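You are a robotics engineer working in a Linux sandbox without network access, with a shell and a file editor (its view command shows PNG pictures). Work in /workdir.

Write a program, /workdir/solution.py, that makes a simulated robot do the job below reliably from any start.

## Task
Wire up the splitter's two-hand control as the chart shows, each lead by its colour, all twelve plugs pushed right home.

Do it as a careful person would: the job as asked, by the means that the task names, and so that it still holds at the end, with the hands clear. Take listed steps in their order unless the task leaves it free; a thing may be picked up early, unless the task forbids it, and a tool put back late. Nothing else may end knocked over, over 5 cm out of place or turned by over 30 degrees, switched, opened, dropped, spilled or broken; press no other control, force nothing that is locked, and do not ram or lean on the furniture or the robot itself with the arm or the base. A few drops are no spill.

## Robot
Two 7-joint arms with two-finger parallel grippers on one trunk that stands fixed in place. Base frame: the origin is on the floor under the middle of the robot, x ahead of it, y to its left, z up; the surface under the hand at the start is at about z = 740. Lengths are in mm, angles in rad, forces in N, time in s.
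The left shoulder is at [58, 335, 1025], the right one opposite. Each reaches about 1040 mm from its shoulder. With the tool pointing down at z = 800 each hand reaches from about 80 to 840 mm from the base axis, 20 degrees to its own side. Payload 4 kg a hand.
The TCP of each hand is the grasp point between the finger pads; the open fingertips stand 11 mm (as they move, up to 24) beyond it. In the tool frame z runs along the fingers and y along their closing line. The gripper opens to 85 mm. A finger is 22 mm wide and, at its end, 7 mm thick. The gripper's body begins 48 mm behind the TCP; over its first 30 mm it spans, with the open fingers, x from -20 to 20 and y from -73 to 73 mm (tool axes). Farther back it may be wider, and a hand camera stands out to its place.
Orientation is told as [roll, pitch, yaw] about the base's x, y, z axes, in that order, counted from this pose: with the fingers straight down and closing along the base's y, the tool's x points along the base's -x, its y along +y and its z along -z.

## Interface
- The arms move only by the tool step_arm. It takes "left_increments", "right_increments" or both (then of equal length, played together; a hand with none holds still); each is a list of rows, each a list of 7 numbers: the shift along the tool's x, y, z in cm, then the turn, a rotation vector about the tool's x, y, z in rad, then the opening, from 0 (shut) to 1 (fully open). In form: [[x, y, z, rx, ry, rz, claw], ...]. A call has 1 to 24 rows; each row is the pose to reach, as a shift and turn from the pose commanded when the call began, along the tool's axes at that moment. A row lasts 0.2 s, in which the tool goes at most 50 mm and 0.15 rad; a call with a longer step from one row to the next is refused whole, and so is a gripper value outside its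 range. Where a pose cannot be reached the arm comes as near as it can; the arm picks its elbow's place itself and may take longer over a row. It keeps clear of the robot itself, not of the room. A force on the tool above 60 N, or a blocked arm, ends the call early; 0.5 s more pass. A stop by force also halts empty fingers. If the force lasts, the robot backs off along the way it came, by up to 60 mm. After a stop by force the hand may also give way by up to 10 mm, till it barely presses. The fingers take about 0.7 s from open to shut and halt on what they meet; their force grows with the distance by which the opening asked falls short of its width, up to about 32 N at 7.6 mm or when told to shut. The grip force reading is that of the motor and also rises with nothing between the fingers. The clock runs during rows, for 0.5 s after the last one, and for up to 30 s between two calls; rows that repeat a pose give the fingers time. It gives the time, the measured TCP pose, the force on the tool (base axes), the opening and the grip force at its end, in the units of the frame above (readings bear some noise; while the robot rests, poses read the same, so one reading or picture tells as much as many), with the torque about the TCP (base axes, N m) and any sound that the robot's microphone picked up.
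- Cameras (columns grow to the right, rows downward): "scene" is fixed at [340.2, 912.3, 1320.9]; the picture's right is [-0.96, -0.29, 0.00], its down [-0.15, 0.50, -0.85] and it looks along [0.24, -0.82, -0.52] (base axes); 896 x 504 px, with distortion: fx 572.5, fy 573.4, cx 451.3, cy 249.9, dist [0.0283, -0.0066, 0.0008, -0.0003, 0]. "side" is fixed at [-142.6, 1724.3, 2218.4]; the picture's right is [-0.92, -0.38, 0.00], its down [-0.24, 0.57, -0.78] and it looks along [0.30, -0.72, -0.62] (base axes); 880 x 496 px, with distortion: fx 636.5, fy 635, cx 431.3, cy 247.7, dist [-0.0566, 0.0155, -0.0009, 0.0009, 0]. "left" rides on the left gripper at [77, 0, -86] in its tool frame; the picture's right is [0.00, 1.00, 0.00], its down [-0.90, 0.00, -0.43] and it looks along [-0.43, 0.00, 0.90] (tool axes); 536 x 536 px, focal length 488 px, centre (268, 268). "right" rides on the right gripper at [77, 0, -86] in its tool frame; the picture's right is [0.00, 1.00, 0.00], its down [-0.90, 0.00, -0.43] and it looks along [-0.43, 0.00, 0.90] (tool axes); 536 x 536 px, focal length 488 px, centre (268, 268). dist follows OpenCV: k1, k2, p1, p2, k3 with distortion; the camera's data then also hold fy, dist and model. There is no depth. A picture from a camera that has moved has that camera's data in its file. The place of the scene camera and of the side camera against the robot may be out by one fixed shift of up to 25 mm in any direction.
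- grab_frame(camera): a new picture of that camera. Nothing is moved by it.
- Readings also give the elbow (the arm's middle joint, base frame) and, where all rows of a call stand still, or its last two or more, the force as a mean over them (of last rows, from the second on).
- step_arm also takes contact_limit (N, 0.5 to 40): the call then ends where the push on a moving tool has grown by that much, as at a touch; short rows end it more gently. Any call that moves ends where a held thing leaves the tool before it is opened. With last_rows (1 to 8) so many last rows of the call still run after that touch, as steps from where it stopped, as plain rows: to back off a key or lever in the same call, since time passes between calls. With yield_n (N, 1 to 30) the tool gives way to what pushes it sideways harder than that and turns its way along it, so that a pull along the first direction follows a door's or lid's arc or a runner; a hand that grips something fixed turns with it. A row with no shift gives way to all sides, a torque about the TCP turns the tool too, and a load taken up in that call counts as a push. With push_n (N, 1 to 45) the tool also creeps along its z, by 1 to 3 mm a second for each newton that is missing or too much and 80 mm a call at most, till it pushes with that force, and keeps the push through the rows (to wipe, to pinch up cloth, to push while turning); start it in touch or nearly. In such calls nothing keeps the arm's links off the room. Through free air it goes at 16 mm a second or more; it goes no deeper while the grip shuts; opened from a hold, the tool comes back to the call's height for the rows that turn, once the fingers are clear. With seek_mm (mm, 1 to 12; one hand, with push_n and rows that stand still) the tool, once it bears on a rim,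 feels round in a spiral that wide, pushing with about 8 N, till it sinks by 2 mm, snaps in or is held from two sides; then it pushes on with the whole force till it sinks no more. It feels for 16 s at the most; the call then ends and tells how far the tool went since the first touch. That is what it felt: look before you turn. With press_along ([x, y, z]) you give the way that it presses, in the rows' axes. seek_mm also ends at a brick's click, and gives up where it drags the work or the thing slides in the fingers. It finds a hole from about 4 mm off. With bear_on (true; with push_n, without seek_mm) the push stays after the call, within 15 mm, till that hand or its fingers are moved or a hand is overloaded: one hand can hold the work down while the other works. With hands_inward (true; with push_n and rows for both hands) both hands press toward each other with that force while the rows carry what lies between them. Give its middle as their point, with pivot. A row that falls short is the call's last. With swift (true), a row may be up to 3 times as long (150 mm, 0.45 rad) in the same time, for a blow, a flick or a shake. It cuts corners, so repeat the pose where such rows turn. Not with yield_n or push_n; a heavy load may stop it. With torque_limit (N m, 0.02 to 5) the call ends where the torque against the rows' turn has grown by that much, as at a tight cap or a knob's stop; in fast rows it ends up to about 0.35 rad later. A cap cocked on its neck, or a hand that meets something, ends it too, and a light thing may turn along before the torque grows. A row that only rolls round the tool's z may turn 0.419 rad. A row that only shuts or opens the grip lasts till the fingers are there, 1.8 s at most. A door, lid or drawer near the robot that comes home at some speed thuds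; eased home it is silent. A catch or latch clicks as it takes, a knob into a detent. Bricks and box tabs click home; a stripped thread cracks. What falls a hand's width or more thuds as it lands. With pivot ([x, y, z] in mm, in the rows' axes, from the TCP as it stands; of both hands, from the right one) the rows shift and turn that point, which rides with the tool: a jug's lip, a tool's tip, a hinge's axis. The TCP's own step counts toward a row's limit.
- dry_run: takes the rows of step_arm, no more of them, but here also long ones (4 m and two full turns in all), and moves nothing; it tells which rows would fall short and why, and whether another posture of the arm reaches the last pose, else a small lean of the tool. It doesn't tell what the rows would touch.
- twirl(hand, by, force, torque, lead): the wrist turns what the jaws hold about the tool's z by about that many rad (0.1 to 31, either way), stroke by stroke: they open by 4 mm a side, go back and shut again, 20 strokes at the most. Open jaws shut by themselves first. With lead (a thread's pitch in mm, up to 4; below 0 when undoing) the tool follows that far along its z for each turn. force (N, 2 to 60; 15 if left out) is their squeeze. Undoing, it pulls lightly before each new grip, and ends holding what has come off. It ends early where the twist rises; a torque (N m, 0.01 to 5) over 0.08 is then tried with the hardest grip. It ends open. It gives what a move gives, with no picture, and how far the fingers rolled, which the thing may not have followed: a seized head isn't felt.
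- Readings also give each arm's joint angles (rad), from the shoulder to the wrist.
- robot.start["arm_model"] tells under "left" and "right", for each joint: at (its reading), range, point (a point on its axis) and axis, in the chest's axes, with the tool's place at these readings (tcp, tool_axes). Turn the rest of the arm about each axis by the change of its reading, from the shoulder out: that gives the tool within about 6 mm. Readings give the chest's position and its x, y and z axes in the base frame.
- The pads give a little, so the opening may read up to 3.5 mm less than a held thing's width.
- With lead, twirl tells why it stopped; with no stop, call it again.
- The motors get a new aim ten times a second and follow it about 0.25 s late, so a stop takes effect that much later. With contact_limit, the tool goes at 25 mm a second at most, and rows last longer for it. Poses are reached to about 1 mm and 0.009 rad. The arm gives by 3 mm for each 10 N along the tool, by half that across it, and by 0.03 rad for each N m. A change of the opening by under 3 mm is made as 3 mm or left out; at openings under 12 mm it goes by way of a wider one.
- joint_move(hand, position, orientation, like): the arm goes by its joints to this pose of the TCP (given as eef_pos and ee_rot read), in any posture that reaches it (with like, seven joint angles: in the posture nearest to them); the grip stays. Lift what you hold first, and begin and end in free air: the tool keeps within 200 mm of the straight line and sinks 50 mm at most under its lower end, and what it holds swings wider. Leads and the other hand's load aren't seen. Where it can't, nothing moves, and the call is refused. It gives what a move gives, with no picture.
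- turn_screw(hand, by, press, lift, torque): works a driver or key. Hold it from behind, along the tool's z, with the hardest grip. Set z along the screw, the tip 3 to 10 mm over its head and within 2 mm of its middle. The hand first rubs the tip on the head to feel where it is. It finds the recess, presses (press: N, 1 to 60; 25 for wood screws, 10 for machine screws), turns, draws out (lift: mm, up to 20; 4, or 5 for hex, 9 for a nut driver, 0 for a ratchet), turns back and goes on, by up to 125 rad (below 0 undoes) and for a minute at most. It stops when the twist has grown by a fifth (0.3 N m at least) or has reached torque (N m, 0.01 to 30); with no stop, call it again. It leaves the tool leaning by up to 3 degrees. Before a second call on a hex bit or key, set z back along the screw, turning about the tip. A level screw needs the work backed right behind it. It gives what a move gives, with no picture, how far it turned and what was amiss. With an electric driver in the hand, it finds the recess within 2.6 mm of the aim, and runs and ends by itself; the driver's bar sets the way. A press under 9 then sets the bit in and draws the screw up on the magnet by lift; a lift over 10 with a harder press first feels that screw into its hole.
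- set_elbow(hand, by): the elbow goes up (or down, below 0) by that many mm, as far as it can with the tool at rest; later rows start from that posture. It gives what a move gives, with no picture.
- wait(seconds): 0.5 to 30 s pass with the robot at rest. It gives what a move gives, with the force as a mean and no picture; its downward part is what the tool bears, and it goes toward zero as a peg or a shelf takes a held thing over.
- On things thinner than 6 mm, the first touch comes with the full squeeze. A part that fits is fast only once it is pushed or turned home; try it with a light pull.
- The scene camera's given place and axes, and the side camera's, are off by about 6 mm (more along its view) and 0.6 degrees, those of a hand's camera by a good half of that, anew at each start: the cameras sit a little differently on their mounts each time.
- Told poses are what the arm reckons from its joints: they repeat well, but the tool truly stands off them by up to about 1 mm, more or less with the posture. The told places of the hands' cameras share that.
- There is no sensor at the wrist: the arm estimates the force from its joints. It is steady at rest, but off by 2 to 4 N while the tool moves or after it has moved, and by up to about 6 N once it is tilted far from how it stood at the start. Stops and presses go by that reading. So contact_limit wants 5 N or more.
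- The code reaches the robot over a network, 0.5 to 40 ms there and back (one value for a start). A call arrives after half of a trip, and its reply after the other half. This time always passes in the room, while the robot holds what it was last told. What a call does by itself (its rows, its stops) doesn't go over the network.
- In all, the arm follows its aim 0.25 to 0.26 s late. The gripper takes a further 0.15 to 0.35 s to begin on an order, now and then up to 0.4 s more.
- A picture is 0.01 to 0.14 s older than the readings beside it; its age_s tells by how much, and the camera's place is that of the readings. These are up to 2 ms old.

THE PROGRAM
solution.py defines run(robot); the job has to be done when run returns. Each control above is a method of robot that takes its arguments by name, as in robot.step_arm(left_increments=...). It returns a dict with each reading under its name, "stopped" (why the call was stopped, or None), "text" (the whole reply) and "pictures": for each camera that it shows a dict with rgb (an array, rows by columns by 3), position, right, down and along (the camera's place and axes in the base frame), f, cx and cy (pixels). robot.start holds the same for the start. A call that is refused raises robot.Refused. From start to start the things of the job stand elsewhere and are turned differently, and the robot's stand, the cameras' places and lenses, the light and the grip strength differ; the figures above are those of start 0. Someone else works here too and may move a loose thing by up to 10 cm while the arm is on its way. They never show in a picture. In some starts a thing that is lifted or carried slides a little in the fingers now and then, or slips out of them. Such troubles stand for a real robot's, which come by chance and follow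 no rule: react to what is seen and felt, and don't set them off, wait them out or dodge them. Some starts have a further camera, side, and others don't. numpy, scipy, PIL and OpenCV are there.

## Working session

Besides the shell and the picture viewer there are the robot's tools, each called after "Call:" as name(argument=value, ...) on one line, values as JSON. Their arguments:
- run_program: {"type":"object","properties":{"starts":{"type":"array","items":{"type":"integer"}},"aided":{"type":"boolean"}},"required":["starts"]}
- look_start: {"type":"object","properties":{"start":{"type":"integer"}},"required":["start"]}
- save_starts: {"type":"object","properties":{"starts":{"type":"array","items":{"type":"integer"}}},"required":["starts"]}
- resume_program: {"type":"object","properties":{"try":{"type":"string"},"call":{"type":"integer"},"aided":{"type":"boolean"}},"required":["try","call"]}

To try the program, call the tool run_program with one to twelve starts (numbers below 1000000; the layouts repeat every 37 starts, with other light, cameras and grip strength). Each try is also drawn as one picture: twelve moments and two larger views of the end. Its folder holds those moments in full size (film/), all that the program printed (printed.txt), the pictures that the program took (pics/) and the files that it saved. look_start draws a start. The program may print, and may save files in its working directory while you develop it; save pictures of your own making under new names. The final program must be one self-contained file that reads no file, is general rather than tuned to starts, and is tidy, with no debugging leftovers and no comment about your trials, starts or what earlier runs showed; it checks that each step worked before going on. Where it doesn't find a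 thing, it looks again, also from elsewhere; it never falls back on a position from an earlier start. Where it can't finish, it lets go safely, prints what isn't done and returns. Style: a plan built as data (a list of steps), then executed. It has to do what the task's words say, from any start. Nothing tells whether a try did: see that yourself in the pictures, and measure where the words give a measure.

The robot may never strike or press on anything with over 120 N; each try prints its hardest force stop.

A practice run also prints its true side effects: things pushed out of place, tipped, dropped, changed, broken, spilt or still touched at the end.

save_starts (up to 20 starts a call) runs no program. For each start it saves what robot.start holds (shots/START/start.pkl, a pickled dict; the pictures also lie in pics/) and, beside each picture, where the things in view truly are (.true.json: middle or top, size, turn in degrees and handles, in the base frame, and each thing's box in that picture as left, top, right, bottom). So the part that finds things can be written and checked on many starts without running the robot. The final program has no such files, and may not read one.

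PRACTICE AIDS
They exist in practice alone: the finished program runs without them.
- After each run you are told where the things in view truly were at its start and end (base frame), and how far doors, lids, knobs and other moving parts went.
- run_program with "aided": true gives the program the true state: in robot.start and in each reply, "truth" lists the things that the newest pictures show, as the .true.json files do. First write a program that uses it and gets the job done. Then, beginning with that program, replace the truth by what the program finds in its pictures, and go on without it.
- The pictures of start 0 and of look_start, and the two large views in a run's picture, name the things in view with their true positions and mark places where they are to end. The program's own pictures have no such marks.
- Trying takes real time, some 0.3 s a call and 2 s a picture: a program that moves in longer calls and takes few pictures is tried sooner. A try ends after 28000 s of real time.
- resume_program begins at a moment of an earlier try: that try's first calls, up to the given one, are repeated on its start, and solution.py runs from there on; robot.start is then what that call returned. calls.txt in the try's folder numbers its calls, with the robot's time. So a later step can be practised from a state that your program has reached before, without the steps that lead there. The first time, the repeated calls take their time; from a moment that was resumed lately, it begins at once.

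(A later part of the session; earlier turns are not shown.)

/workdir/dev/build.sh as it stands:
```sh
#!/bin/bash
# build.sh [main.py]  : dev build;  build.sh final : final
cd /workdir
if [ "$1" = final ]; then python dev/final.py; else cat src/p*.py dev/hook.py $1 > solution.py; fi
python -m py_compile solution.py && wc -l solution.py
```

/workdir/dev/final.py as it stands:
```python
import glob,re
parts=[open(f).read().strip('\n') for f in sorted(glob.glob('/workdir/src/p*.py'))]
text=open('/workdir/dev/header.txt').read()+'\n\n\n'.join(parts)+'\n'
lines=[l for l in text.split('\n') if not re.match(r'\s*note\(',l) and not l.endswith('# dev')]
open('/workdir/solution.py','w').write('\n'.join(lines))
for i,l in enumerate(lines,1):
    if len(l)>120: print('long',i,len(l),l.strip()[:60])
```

View /workdir/view/t.png

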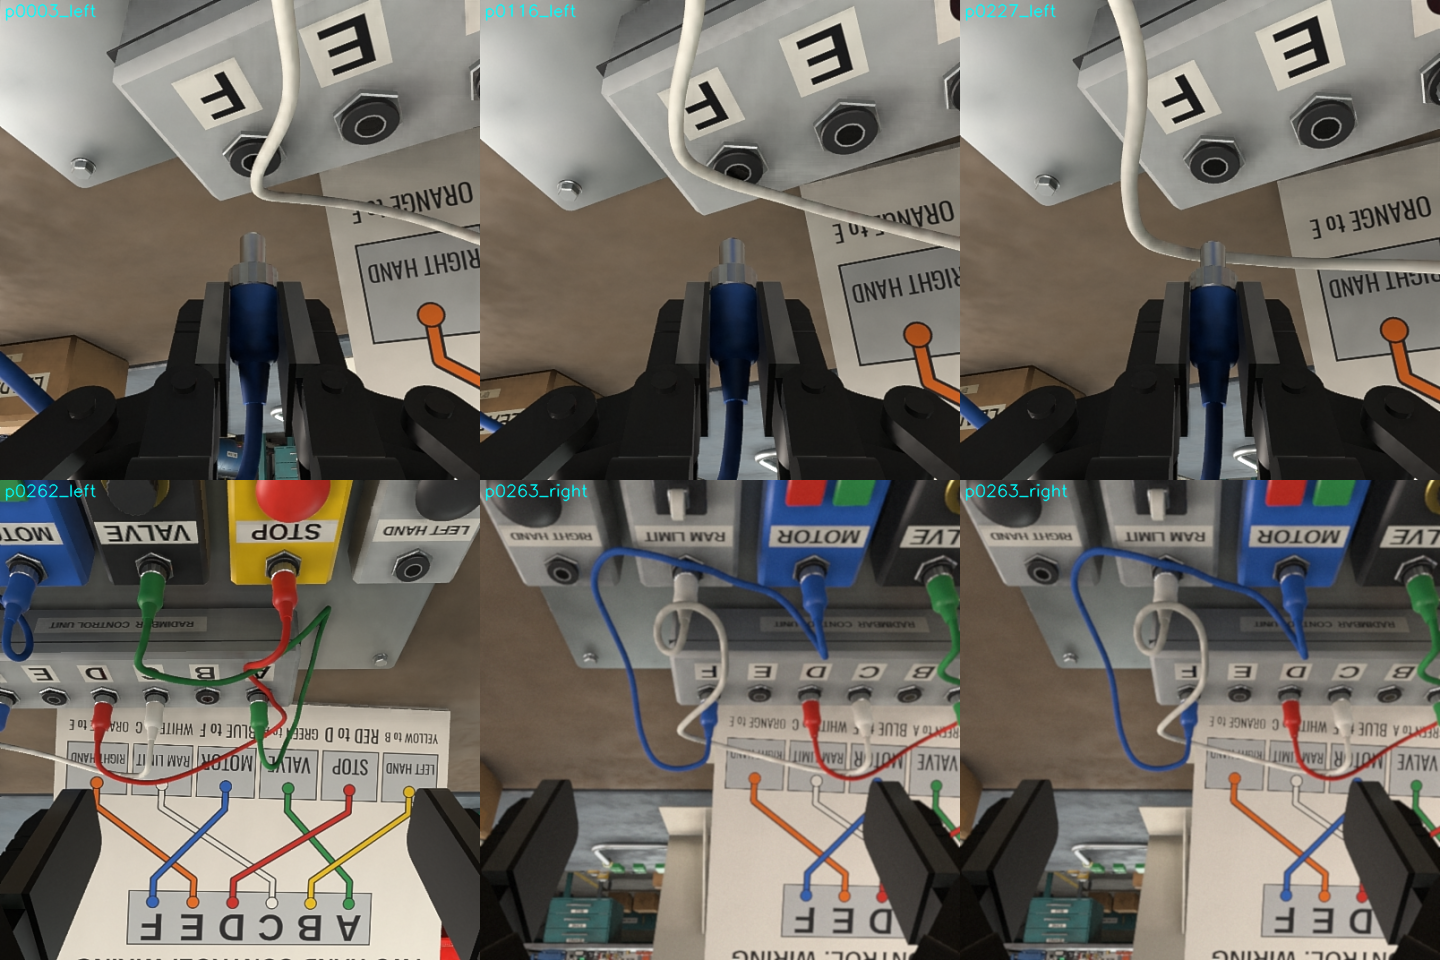

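```bash
cd /workdir
dev/build.sh final; cp solution.py dev/final_v3.py; grep -n "note\|# dev" solution.py; awk 'length>120' solution.py | wc -l; python -m pyflakes solution.py 2>&1 | head; sed -n 1,180p solution.py
```

```text
1378 solution.py
0
python3.13: No module named pyflakes
"""Wire up the splitter's two-hand control as its chart shows.

The hand cameras find the board and read the chart. Each lead is then picked off the bench by one plug and held up,
so that the hands can take both of its plugs lengthwise in turn. Each plug is tapped into its socket's hole and
pressed till it is heard to snap in. At the end the sockets are looked over, and a doubtful plug is pressed again.
Lengths are in mm and forces in N; headings, leans and slants are in degrees.
"""

from collections import namedtuple
from itertools import combinations, permutations, product

import cv2
import numpy as np
from scipy.interpolate import make_interp_spline
from scipy.optimize import least_squares, linear_sum_assignment
from scipy.spatial.transform import Rotation, Slerp

# ------------------------------------------------------------------ the parts (mm)

TABLE_Z = 740.0
DEVICES = ("LEFT HAND", "STOP", "VALVE", "MOTOR", "RAM LIMIT", "RIGHT HAND")
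PORTS = tuple("ABCDEF")
# The mouths of the sockets in the board's frame: backward, to the left, above the bench.
SOCKETS = {name: np.array([0.0, 195.0 - 78 * i, 44.0]) for i, name in enumerate(DEVICES)}
SOCKETS.update({name: np.array([116.0, 105.0 - 42 * i, 61.0]) for i, name in enumerate(PORTS)})
# The housings on the board: from and to backward, half width, height of the top.
HOUSINGS = ((-80, 16, 228, 40), (-76, -36, 220, 66), (66, 134, 131, 56))

# A plug by the distance from its tip: the pin's and the collar's ends, the middle, the radii.
PIN, COLLAR, MIDDLE, PLUG_RADIUS = 13.3, 20.2, 25.0, 7.45
# How far the middle of a plug that is home stands above the socket's mouth.
SEATED = MIDDLE - PIN
PROFILE = np.array([(0, 3.2), (1, 4), (13.2, 4), (13.3, 7.45), (20.2, 7.45), (20.3, 7.15), (28, 6.7), (35.5, 7.1),
                    (38.8, 6.2), (41, 4.15), (50.5, 2.9), (50.6, 2.15), (99, 2.15)])

# The edges of the open fingers that their camera sees, in the tool's axes, each with the finger on its right.
FINGER_EDGES = np.array([[(8.8, -48.5, 9.9), (8.8, -43.5, 9.9)], [(6, -42.8, 11), (-6, -42.8, 11)],
                         [(-11, -42.6, 5), (-11, -42.6, -8)]])
FINGER_EDGES = np.vstack([FINGER_EDGES, FINGER_EDGES[:, ::-1] * [1, -1, 1]])

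# Hue and its tolerance (degrees) and the least saturation of each coloured lead.
HUES = {"red": (3, 9, 0.5), "orange": (22, 8, 0.6), "yellow": (51, 14, 0.5),
        "green": (128, 32, 0.36), "blue": (218, 20, 0.45)}
COLOURS = (*HUES, "white")

# ------------------------------------------------------------------ geometry

UP = np.array([0.0, 0.0, 1.0])
SIDE = {"left": 1, "right": -1}
OTHER = {"left": "right", "right": "left"}


def unit(v):
    v = np.asarray(v, float)
    return v / np.linalg.norm(v, axis=-1, keepdims=True)


def turn(vector):
    return Rotation.from_rotvec(vector).as_matrix()


def turn_between(a, b):
    """The rotation vector, in the axes of a, that takes orientation a to b."""
    return Rotation.from_matrix(a.T @ b).as_rotvec()


def from_angles(angles):
    return Rotation.from_euler("xyz", angles).as_matrix() @ np.diag([-1.0, 1.0, -1.0])


def attitude(heading, lean=0.0, roll=0.0):
    """Tool axes with the fingers swung from straight down toward a heading (degrees)."""
    return from_angles(np.radians([0, -lean, heading])) @ turn([0, 0, np.radians(roll)])


def toward(heading):
    return np.array([np.cos(np.radians(heading)), np.sin(np.radians(heading)), 0.0])


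def heading_of(vector):
    return np.degrees(np.arctan2(vector[1], vector[0]))


def ramp(value, low, high):
    return np.clip((value - low) / (high - low), 0, 1)


def sample(image, pixels):
    """An image's values at any array of (column, row); zero outside of it."""
    flat = np.nan_to_num(pixels, nan=-9).clip(-9, 9999).astype(np.float32).reshape(-1, 2)
    count = len(flat)
    grid = np.resize(flat, (count // 1024 + 1, 1024, 2))
    values = cv2.remap(image, grid, None, cv2.INTER_LINEAR)
    return values.reshape(-1, *image.shape[2:])[:count].reshape(pixels.shape[:-1] + image.shape[2:])


class View:
    """One picture of a hand camera; mount is the camera's shift and turn on its bracket."""

    def __init__(self, hand, hand_pose, picture, mount):
        self.hand, self.hand_pose = hand, hand_pose
        self.rgb = np.asarray(picture["rgb"], np.float32) / 255
        self.f = float(picture["f"])
        self.centre = np.array([picture["cx"], picture["cy"]], float) - 0.5
        told = np.column_stack([picture[k] for k in ("right", "down", "along")])
        self.told = np.array(picture["position"], float), Rotation.from_matrix(told).as_matrix()
        self.place(mount)
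        self.masks, self.slopes = {}, None

    def place(self, mount):
        position, axes = self.told
        self.position, self.axes = position + axes @ mount[:3], axes @ turn(mount[3:])

    def project(self, points):
        local = (points - self.position) @ self.axes
        return self.centre + self.f * local[..., :2] / np.maximum(local[..., 2:], 1e-3)

    def on_level(self, pixels, z):
        """Where the rays of these pixels meet a level plane."""
        rays = np.concatenate([(pixels - self.centre) / self.f, np.ones_like(pixels[..., :1])], -1) @ self.axes.T
        return self.position + rays * (z - self.position[2]) / np.minimum(rays[..., 2:], -1e-3)

    def sees(self, points, margin=0):
        pixels = self.project(points)
        return ((pixels >= margin) & (pixels < np.array(self.rgb.shape[1::-1]) - 1 - margin)).all(-1)

    def gray(self):
        return cv2.cvtColor(self.rgb, cv2.COLOR_RGB2GRAY)

    def differs_from(self, other):
        return (np.abs(cv2.GaussianBlur(self.rgb - other.rgb, (0, 0), 2.5)).max(-1) > 0.08).sum() >= 80

    def edges(self):
        """The products xx, xy and yy of the picture's slopes, scaled by the steepest slope close by."""
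        if self.slopes is None:
            soft = cv2.GaussianBlur(np.sqrt(self.rgb + 0.01), (0, 0), 0.9)
            dx, dy = (cv2.Sobel(soft, -1, *order, scale=1 / 8) for order in ((1, 0), (0, 1)))
            slopes = np.dstack([(a * b).sum(-1) for a, b in ((dx, dx), (dx, dy), (dy, dy))])
            steepest = cv2.blur(cv2.dilate(np.sqrt(slopes[..., 0] + slopes[..., 2]), np.ones((3, 3))), (3, 3))
            self.slopes = slopes / (steepest[..., None] + 0.012) ** 2
        return self.slopes

    def burnt_orange(self, soft):
        """Where overexposure makes orange look yellow: its red is cut off, its green is as bright as the bench."""
        bright = self.rgb.max(-1)
        nearby = cv2.medianBlur((255 * bright[::8, ::8]).astype(np.uint8), 21) / 255
        bench = np.minimum(cv2.resize(nearby, bright.shape[::-1]), np.median(bright))
        return (soft[..., 0] > 0.95) & (soft[..., 1] < np.clip(1.18 * bench, 0.68, 0.95))

    def mask(self, colour):
        """How much each pixel looks like a lead of that colour, from 0 to 1."""
        if colour not in self.masks:
            soft = cv2.GaussianBlur(self.rgb, (0, 0), 0.7)
            hue, sat, val = cv2.split(cv2.cvtColor(soft, cv2.COLOR_RGB2HSV))
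            if colour == "white":
                usual, pale = np.median(val), np.clip(np.percentile(sat, 60) - 0.08, 0.23, 0.36)
                found = ramp(sat, pale + 0.04, pale - 0.04) * ramp(val, min(1.1 * usual, 0.9), min(1.45 * usual, 0.98))
            else:
                middle, width, least = HUES[colour]
                if colour == "orange":
                    burnt = self.burnt_orange(soft) & (hue > middle) & (hue < 60)
                    hue, sat = np.where(burnt, middle, hue), sat + 0.1 * burnt
                off = np.abs((hue - middle + 180) % 360 - 180)
                found = ramp(off, width + 3, width - 3) * ramp(sat, least - 0.08, least + 0.05) * ramp(val, 0.06, 0.13)
            self.masks[colour] = found.astype(np.float32)
        return self.masks[colour]


def plane_grid(low, high, z, step):
    """Points of a level plane; the first index runs along x and the second along y."""
    x, y = np.meshgrid(np.arange(low[0], high[0], step), np.arange(low[1], high[1], step), indexing="ij")
    return np.stack([x, y, np.full_like(x, z, float)], -1)


def radii(half, step):
    span = np.arange(-half, half + 1) * step
    return np.hypot(*np.meshgrid(span, span))


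def peaks(scores, count, apart):
```

```bash
cd /workdir; cat src/p3_chart.py src/p4_plug.py
```

```text
# ------------------------------------------------------------------ reading the chart


def dot_maps(view):
    """For each colour, how much each pixel looks like the middle of a dot on the chart."""
    r = radii(12, 1.0)
    inner, rim, outer = ((part / part.sum()).astype(np.float32) for part in (r <= 4, (r > 4.5) & (r < 7), r > 8.5))
    gray = np.log(view.gray() + 0.05)
    maps = {colour: cv2.filter2D(view.mask(colour), -1, inner - outer) for colour in HUES}
    maps["white"] = np.clip(2 * cv2.filter2D(gray, -1, inner - rim), 0, 0.5)
    return maps


def dot_rows(view):
    """Rows of six evenly spaced dots, best first, as (score, distance, colours from left to right)."""
    maps, level = dot_maps(view), TABLE_Z + 130
    dots = [view.on_level(np.array(peak[::-1], float), level) for colour in HUES for peak in peaks(maps[colour], 6, 14)]
    rows = np.array([a + np.outer(np.arange(6) - i, b - a) / (j - i) for a, b in permutations(dots, 2)
                     if 40 < a[1] - b[1] < 600 and abs(a[0] - b[0]) < 0.6 * (a[1] - b[1])
                     for i, j in combinations(range(6), 2) if j - i > 1]).reshape(-1, 6, 3)
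    matches = np.stack([sample(maps[colour], view.project(rows)) for colour in COLOURS], -1)
    found = []
    for row, match in zip(rows, matches):
        slots, colours = linear_sum_assignment(match, maximize=True)
        picked = match[slots, colours]
        if picked[colours != COLOURS.index("white")].min() > 0.3:
            found.append((picked.sum(), row[:, 0].mean(), [COLOURS[k] for k in colours]))
    return sorted(found, reverse=True)


def read_chart(view):
    """The device and the port of each colour, or None; the chart's lower row of dots are the devices."""
    rows = dot_rows(view)
    others = [row for row in rows if abs(row[1] - rows[0][1]) > 90]
    if not others:
        return None
    (_, _, devices), (_, _, ports) = sorted([rows[0], others[0]], key=lambda row: row[1])
    return {colour: (DEVICES[devices.index(colour)], PORTS[ports.index(colour)]) for colour in COLOURS}

# ------------------------------------------------------------------ seeing a plug


class Plug:
    """Where a plug is: its middle and the way that its pin points."""

    def __init__(self, middle, axis, score=0.0):
        self.middle, self.axis, self.score = np.array(middle, float), unit(axis), score

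    def at(self, distance):
        """The point on the axis that far from the tip."""
        return self.middle + (MIDDLE - distance) * self.axis

    def into(self, place, axes):
        return Plug(axes.T @ (self.middle - place), axes.T @ self.axis, self.score)

    def out_of(self, place, axes):
        return Plug(place + axes @ self.middle, axes @ self.axis, self.score)


def radius(distance):
    return np.interp(distance, *PROFILE.T)


def outline():
    """Pairs of near points along a plug's visible edges, as (from the tip, across, toward the eye)."""
    along = np.r_[2:13:2.0, 14.5, 16.5, 18.5, 22:39:2.0, 43:51:1.5]
    pairs = [[(s, side * radius(s), 0) for s in (at - 0.4, at + 0.4)] for at in along for side in (-1, 1)]
    for s, r, widest in ((0.5, 3.6, 0.9), (PIN, PLUG_RADIUS, 1.2), (COLLAR, 7.3, 1.2)):
        pairs += [[(s, r * np.sin(a), r * np.cos(a)) for a in (at - 0.05, at + 0.05)]
                  for at in np.linspace(-widest, widest, 8)]
    return np.array(pairs).transpose(1, 0, 2)


def colour_probes():
    """Points that should and should not show the lead's colour, and their weights."""
    inside = [(s, c, 3) for s in (24, 29, 34) for c in (-4.8, 0, 4.8)] + [(s, 0, 1) for s in (42, 46, 50, 54)]
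    outside = [(s, c * (radius(s) + 3), 0) for s in (23, 29, 35, 47, 52) for c in (-1, 1)]
    outside += [(16, c, 5) for c in (-4, 0, 4)] + [(6, c, 0) for c in (-7.5, 7.5)] + [(s, 0, 2) for s in (-4, 3, 8)]
    weights = np.r_[np.full(len(inside), 1 / len(inside)), np.full(len(outside), -1 / len(outside))]
    return np.array(inside + outside, float), weights


# The least fit of a plug that lies or stands, and of one between the fingers, which is seen by its edges alone.
GOOD_FIT, HELD_FIT = 1.65, 0.63
# A hanging plug has no others near it but may have anything behind it, so its colour counts for less.
ALOFT_TINT, ALOFT_FIT = 0.4, 0.8
# A held plug can pivot where the pads pinch it; to their camera a straight one seems tipped by that much (rad).
PINCH, SEEMING_TILT = 34.0, -0.057
OUTLINE = outline()
PROBES, PROBE_WEIGHTS = colour_probes()


def plug_pixels(view, middles, axes, points):
    """The pixels of these model points for each of many plug poses."""
    across = unit(np.cross(axes, view.position - middles))
    frames = np.stack(np.broadcast_arrays(-axes, across, np.cross(across, axes)), 1)
    return view.project(middles[:, None] + (points - [MIDDLE, 0, 0]) @ frames)


def colour_fit(view, colour, middles, axes):
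    return sample(view.mask(colour), plug_pixels(view, middles, axes, PROBES)) @ PROBE_WEIGHTS


def edge_fit(view, middles, axes):
    first, second = (plug_pixels(view, middles, axes, points) for points in OUTLINE)
    tx, ty = np.moveaxis(unit(second - first + 1e-9), -1, 0)
    xx, xy, yy = np.moveaxis(sample(view.edges(), (first + second) / 2), -1, 0)
    crossing = np.clip(xx * ty * ty - 2 * xy * tx * ty + yy * tx * tx, 0, xx + yy)
    return 2 * (np.sqrt(crossing) - 0.7 * np.sqrt(xx + yy - crossing + 1e-9)).mean(-1)


def full_fit(views, colour, middles, axes, tint=1.0):
    """How well each pose fits the views by its edges and, with the weight tint, by its colour."""
    return np.mean([tint * colour_fit(v, colour, middles, axes) + edge_fit(v, middles, axes) for v in views], 0)


def sight_plug(views, colour, guess, shift=2.0, depth=5.0, tilt=0.1, tint=1.0, penalty=None):
    """The pose near a guess that fits the views best; shift, depth (mm) and tilt (rad) say how near."""
    random = np.random.default_rng(0)
    ray = unit(guess.middle - views[0].position)
    across = unit(np.cross(guess.axis, ray))
    shifts, tilts = np.array([across, np.cross(across, ray), ray]), np.array([across, np.cross(across, guess.axis)])
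    mean, cover = np.zeros(5), np.diag(np.array([shift, shift, depth, tilt, tilt]) ** 2)
    for _ in range(22):
        tries = np.vstack([mean, random.multivariate_normal(mean, cover, 180)])
        middles, axes = guess.middle + tries[:, :3] @ shifts, unit(guess.axis + tries[:, 3:] @ tilts)
        scores = full_fit(views, colour, middles, axes, tint)
        order = np.argsort(-(scores - (penalty(middles, axes) if penalty else 0)))
        steps = tries[order[:22]] - mean
        mean, cover = mean + steps.mean(0), 0.25 * cover + 0.75 * steps.T @ steps / len(steps)
    return Plug(middles[order[0]], axes[order[0]], scores[order[0]])


def settle_depth(views, colour, view, plug, near, reach):
    """Slide and tip a plug in the ways that one view cannot tell, till it fits all the views best."""
    ray = unit(plug.middle - view.position)
    depth, tilt = np.array(list(product(np.arange(-reach, reach), np.arange(-0.6, 0.61, 0.1)))).T[..., None]
    middles, axes = plug.middle + depth * ray, unit(plug.axis + tilt * unit(ray - ray @ plug.axis * plug.axis))
    scores = full_fit(views, colour, middles, axes, ALOFT_TINT) - (np.linalg.norm(middles - near, axis=1) > reach)
    return Plug(middles[scores.argmax()], axes[scores.argmax()], scores.max())


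def merge_sightings(views, plugs):
    """The one plug that several views show, and by how many mm they disagree."""
    pull, push, lean = np.zeros((3, 3)), np.zeros(3), np.zeros((3, 3))
    for view, plug in zip(views, plugs):
        distance, ray = np.linalg.norm(plug.middle - view.position), unit(plug.middle - view.position)
        across = unit(np.cross(plug.axis, ray))
        trust = 0.05 + ramp(plug.score, 0.9, GOOD_FIT)
        weight = trust * (np.eye(3) - 0.94 * np.outer(ray, ray)) / distance ** 2
        pull, push = pull + weight, push + weight @ plug.middle
        lean += trust * (np.outer(across, across) + 0.02 * (np.eye(3) - np.outer(plug.axis, plug.axis))) / distance
    middle, axis = np.linalg.solve(pull, push), np.linalg.eigh(lean)[1][:, 0]
    miss = max(np.linalg.norm(np.cross(middle - v.position, unit(p.middle - v.position))) for v, p in zip(views, plugs))
    return Plug(middle, axis * np.sign(axis @ plugs[0].axis), np.mean([plug.score for plug in plugs])), miss


def best_apart(middles, scores, count, apart):
    """The indices of the best scores whose places lie apart from each other."""
    scores, chosen = scores.copy(), []
    for _ in range(count):
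        chosen.append(scores.argmax())
        scores[np.linalg.norm(middles - middles[chosen[-1]], axis=1) < apart] = -np.inf
    return chosen


def hanging_guesses(view, colour, near, reach):
    """The likeliest poses of a hanging plug in one view, at the distance of the place near which it hangs."""
    spread = np.arange(-reach, reach + 1, 2.0)
    middles = near + np.array([at for at in product(spread, spread) if np.hypot(*at) < reach]) @ view.axes.T[:2]
    showing = sample(cv2.blur(view.mask(colour), (15, 15)), view.project(middles + 4 * UP))
    middles = middles[showing >= min(0.15, showing.max())]
    leans = np.array([np.sin(tilt) * toward(heading) - np.cos(tilt) * UP
                      for tilt, step in ((0, 360), (0.25, 60), (0.5, 30), (0.83, 30), (1.18, 24), (1.53, 20))
                      for heading in range(0, 360, step)])
    scores = np.array([full_fit([view], colour, middles, lean[None], ALOFT_TINT) for lean in leans])
    return [sight_plug([view], colour, Plug(middles[i], leans[scores[:, i].argmax()]), tint=ALOFT_TINT)
            for i in best_apart(middles, scores.max(0), 9 if colour == "white" else 4, 10)]


def find_hanging(views, colour, near, reach):
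    """The plug that hangs within reach of a place; a bend in its cable may hold it out level."""
    guesses = [settle_depth(views, colour, view, guess, near, reach) for view in views
               for guess in hanging_guesses(view, colour, near, reach)]
    guesses.sort(key=lambda plug: -plug.score)
    return max((sight_plug(views, colour, guess, 1.5, 2.5, tint=ALOFT_TINT) for guess in guesses[:4]),
               key=lambda plug: plug.score)


def length_aloft(views, other, colour, near):
    """How much cable of the other colour all the views show in the air about the place where a lead hangs."""
    step = 5.0
    points = np.array([plane_grid(near - 90, near + 90, near[2] + z, 2.0) for z in np.arange(-110, 160, step)])
    agreed = 1.0
    for view in views:
        thin = cv2.morphologyEx(view.mask(other), cv2.MORPH_TOPHAT, np.ones((1, 25)))
        thin = cv2.dilate(cv2.blur(thin, (3, 3)) - cv2.dilate(view.mask(colour), np.ones((9, 9))), np.ones((5, 5)))
        agreed = np.minimum(agreed, sample(thin, view.project(points)))
    return step * (agreed.max((1, 2)) > 0.5).sum()


def find_lying(view, colour, board):
    """The plugs of a colour that lie on the bench or on the board, best first."""
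    size, mask = int(10 * view.f / (view.position[2] - TABLE_Z)) | 1, view.mask(colour)
    blobs = cv2.blur(mask, (size, size)) - 0.8 * cv2.blur(mask, (4 * size + 1, 4 * size + 1))
    stride = max(2, size // 4)
    spots = stride * np.argwhere(blobs[::stride, ::stride] > 0.3)[:, ::-1].astype(float)
    low, high = (view.on_level(spots, TABLE_Z + PLUG_RADIUS + z) for z in (0, 40))
    bodies = np.where(board.height(high)[:, None] > TABLE_Z + 20, high, low)
    back, across, _ = board.to_local(bodies).T
    strengths = sample(blobs, spots) - 9.0 * ((bodies[:, 0] < 250) | (back > np.where(abs(across) < 330, 200, 330)))
    bodies = bodies[np.argsort(-strengths)[:min(500, (strengths > 0).sum())]]
    if not len(bodies):
        return []
    ways = np.array([toward(heading) for heading in range(0, 360, 12)])
    axes = np.tile(ways, (len(bodies), 1))
    middles = np.repeat(bodies, len(ways), 0) + 4.5 * axes
    scores = colour_fit(view, colour, middles, axes) + 0.3 * edge_fit(view, middles, axes)
    found = []
    for i in best_apart(middles + 5 * axes, scores, 9, 10):
        z = middles[i, 2]
        found.append(sight_plug([view], colour, Plug(middles[i], axes[i]),
                                penalty=lambda m, a: ((m[:, 2] - z) / 25) ** 2 + (a[:, 2] / 0.6) ** 2))
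    found.sort(key=lambda plug: -plug.score)
    return [plug for k, plug in enumerate(found) if plug.score > GOOD_FIT
            and all(np.linalg.norm(plug.middle - better.middle) > 11 for better in found[:k])]


Grasp = namedtuple("Grasp", "cost point plug opening by_body")


def lying_grasps(view, colour, board):
    """Ways to pinch the plugs of a colour from above, by the body or by the cable behind it."""
    clutter = cv2.blur(np.max([view.mask(any_colour) for any_colour in COLOURS], 0), (3, 3))
    grasps = []
    for plug in find_lying(view, colour, board):
        across = unit(np.cross(UP, plug.axis))
        likeness = max(colour_fit(view, other, plug.middle[None], plug.axis[None])[0]
                       for other in HUES if other != colour)
        for distance, half, openings, price in ((29, 8.5, (28, 21), 0), (60, 5, (20, 15), 0.22)):
            for opening, shift in product(openings, (0, -1, 1)):
                point = plug.at(distance) + shift * (opening / 2 - half - 1.5) * across
                sideways = [y for y in np.arange(-opening / 2 - 8, opening / 2 + 8.1)
                            if abs(y + (point - plug.middle) @ across) > half]
                swept = point + np.array([x * plug.axis + y * across for x in range(-12, 13, 3) for y in sideways])
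                links = point + np.array([x * plug.axis + y * across for x in (-13, 13) for y in range(-36, 37, 12)])
                cost = price + sample(clutter, view.project(swept)).mean() + 0.02 * abs(shift) + 0.4 / opening
                cost += 0.1 * (2.2 - plug.score) + abs(plug.axis[2]) / 3 + 2 * ramp(likeness, 0.3, 0.7)
                hemmed_in = board.height(links).max() > point[2] + 12
                grasps.append(Grasp(cost + hemmed_in, point, plug, opening, price == 0))
    return grasps


def slant_of(held):
    return np.degrees(np.arctan2(held.axis[0], held.axis[2]))


def sight_held(view, guess):
    """The plug between the fingers as their own camera shows it; it and the guess are in the tool's axes."""
    def slipped(along, across, tilt):
        ways = np.cos(tilt) * guess.axis + np.sin(tilt) * np.cross([0, 1, 0], guess.axis)
        pinch = guess.at(PINCH) * [1, 0, 1] + along * guess.axis + across * np.array([0, 1, 0])
        return pinch + (PINCH - MIDDLE) * ways, ways

    grid = np.array(list(product(np.arange(-13, 13.1, 0.5), np.arange(-2, 2.1, 0.5), np.arange(-0.25, 0.26, 0.025))))
    middles, ways = slipped(*(grid + [0, 0, SEEMING_TILT]).T[..., None])
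    place, axes = view.hand_pose
    scores = edge_fit(view, place + middles @ axes.T, ways @ axes.T)
    likely = scores - 0.01 * ((grid / [4, np.inf, 0.14]) ** 2).sum(1)
    along, across, tilt = np.average(grid, 0, np.exp((likely - likely.max()) / 0.01))
    score = scores[likely.argmax()]
    note(f"held {np.round([along, across, tilt], 2)} {score:.2f}")
    if score < HELD_FIT:
        return Plug(guess.middle, guess.axis, score)
    # One view tells a tilt poorly, so only a clear one is believed, and only as far as the hand can make up for it.
    tilt = (tilt - np.clip(tilt, -0.03, 0.03)) * ramp(score, 0.7, 0.9)
    tilt = np.clip(tilt, *np.radians(np.array([22, 43]) - slant_of(guess)))
    return Plug(*slipped(along, across, tilt), score)


def sight_standing(view, colour, mouth):
    """How well a plug of that colour is seen in a socket, and by how many mm it stands above home."""
    grid = np.array(list(product([0], np.arange(-1.5, 1.6, 0.5), np.arange(-3, 9, 0.25))))
    middles, axes = mouth + SEATED * UP + grid, np.tile(-UP, (len(grid), 1))
    scores = colour_fit(view, colour, middles, axes) + edge_fit(view, middles, axes)
    return scores.max() * view.sees(mouth + SEATED * UP, 30), grid[scores.argmax(), 2]
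```

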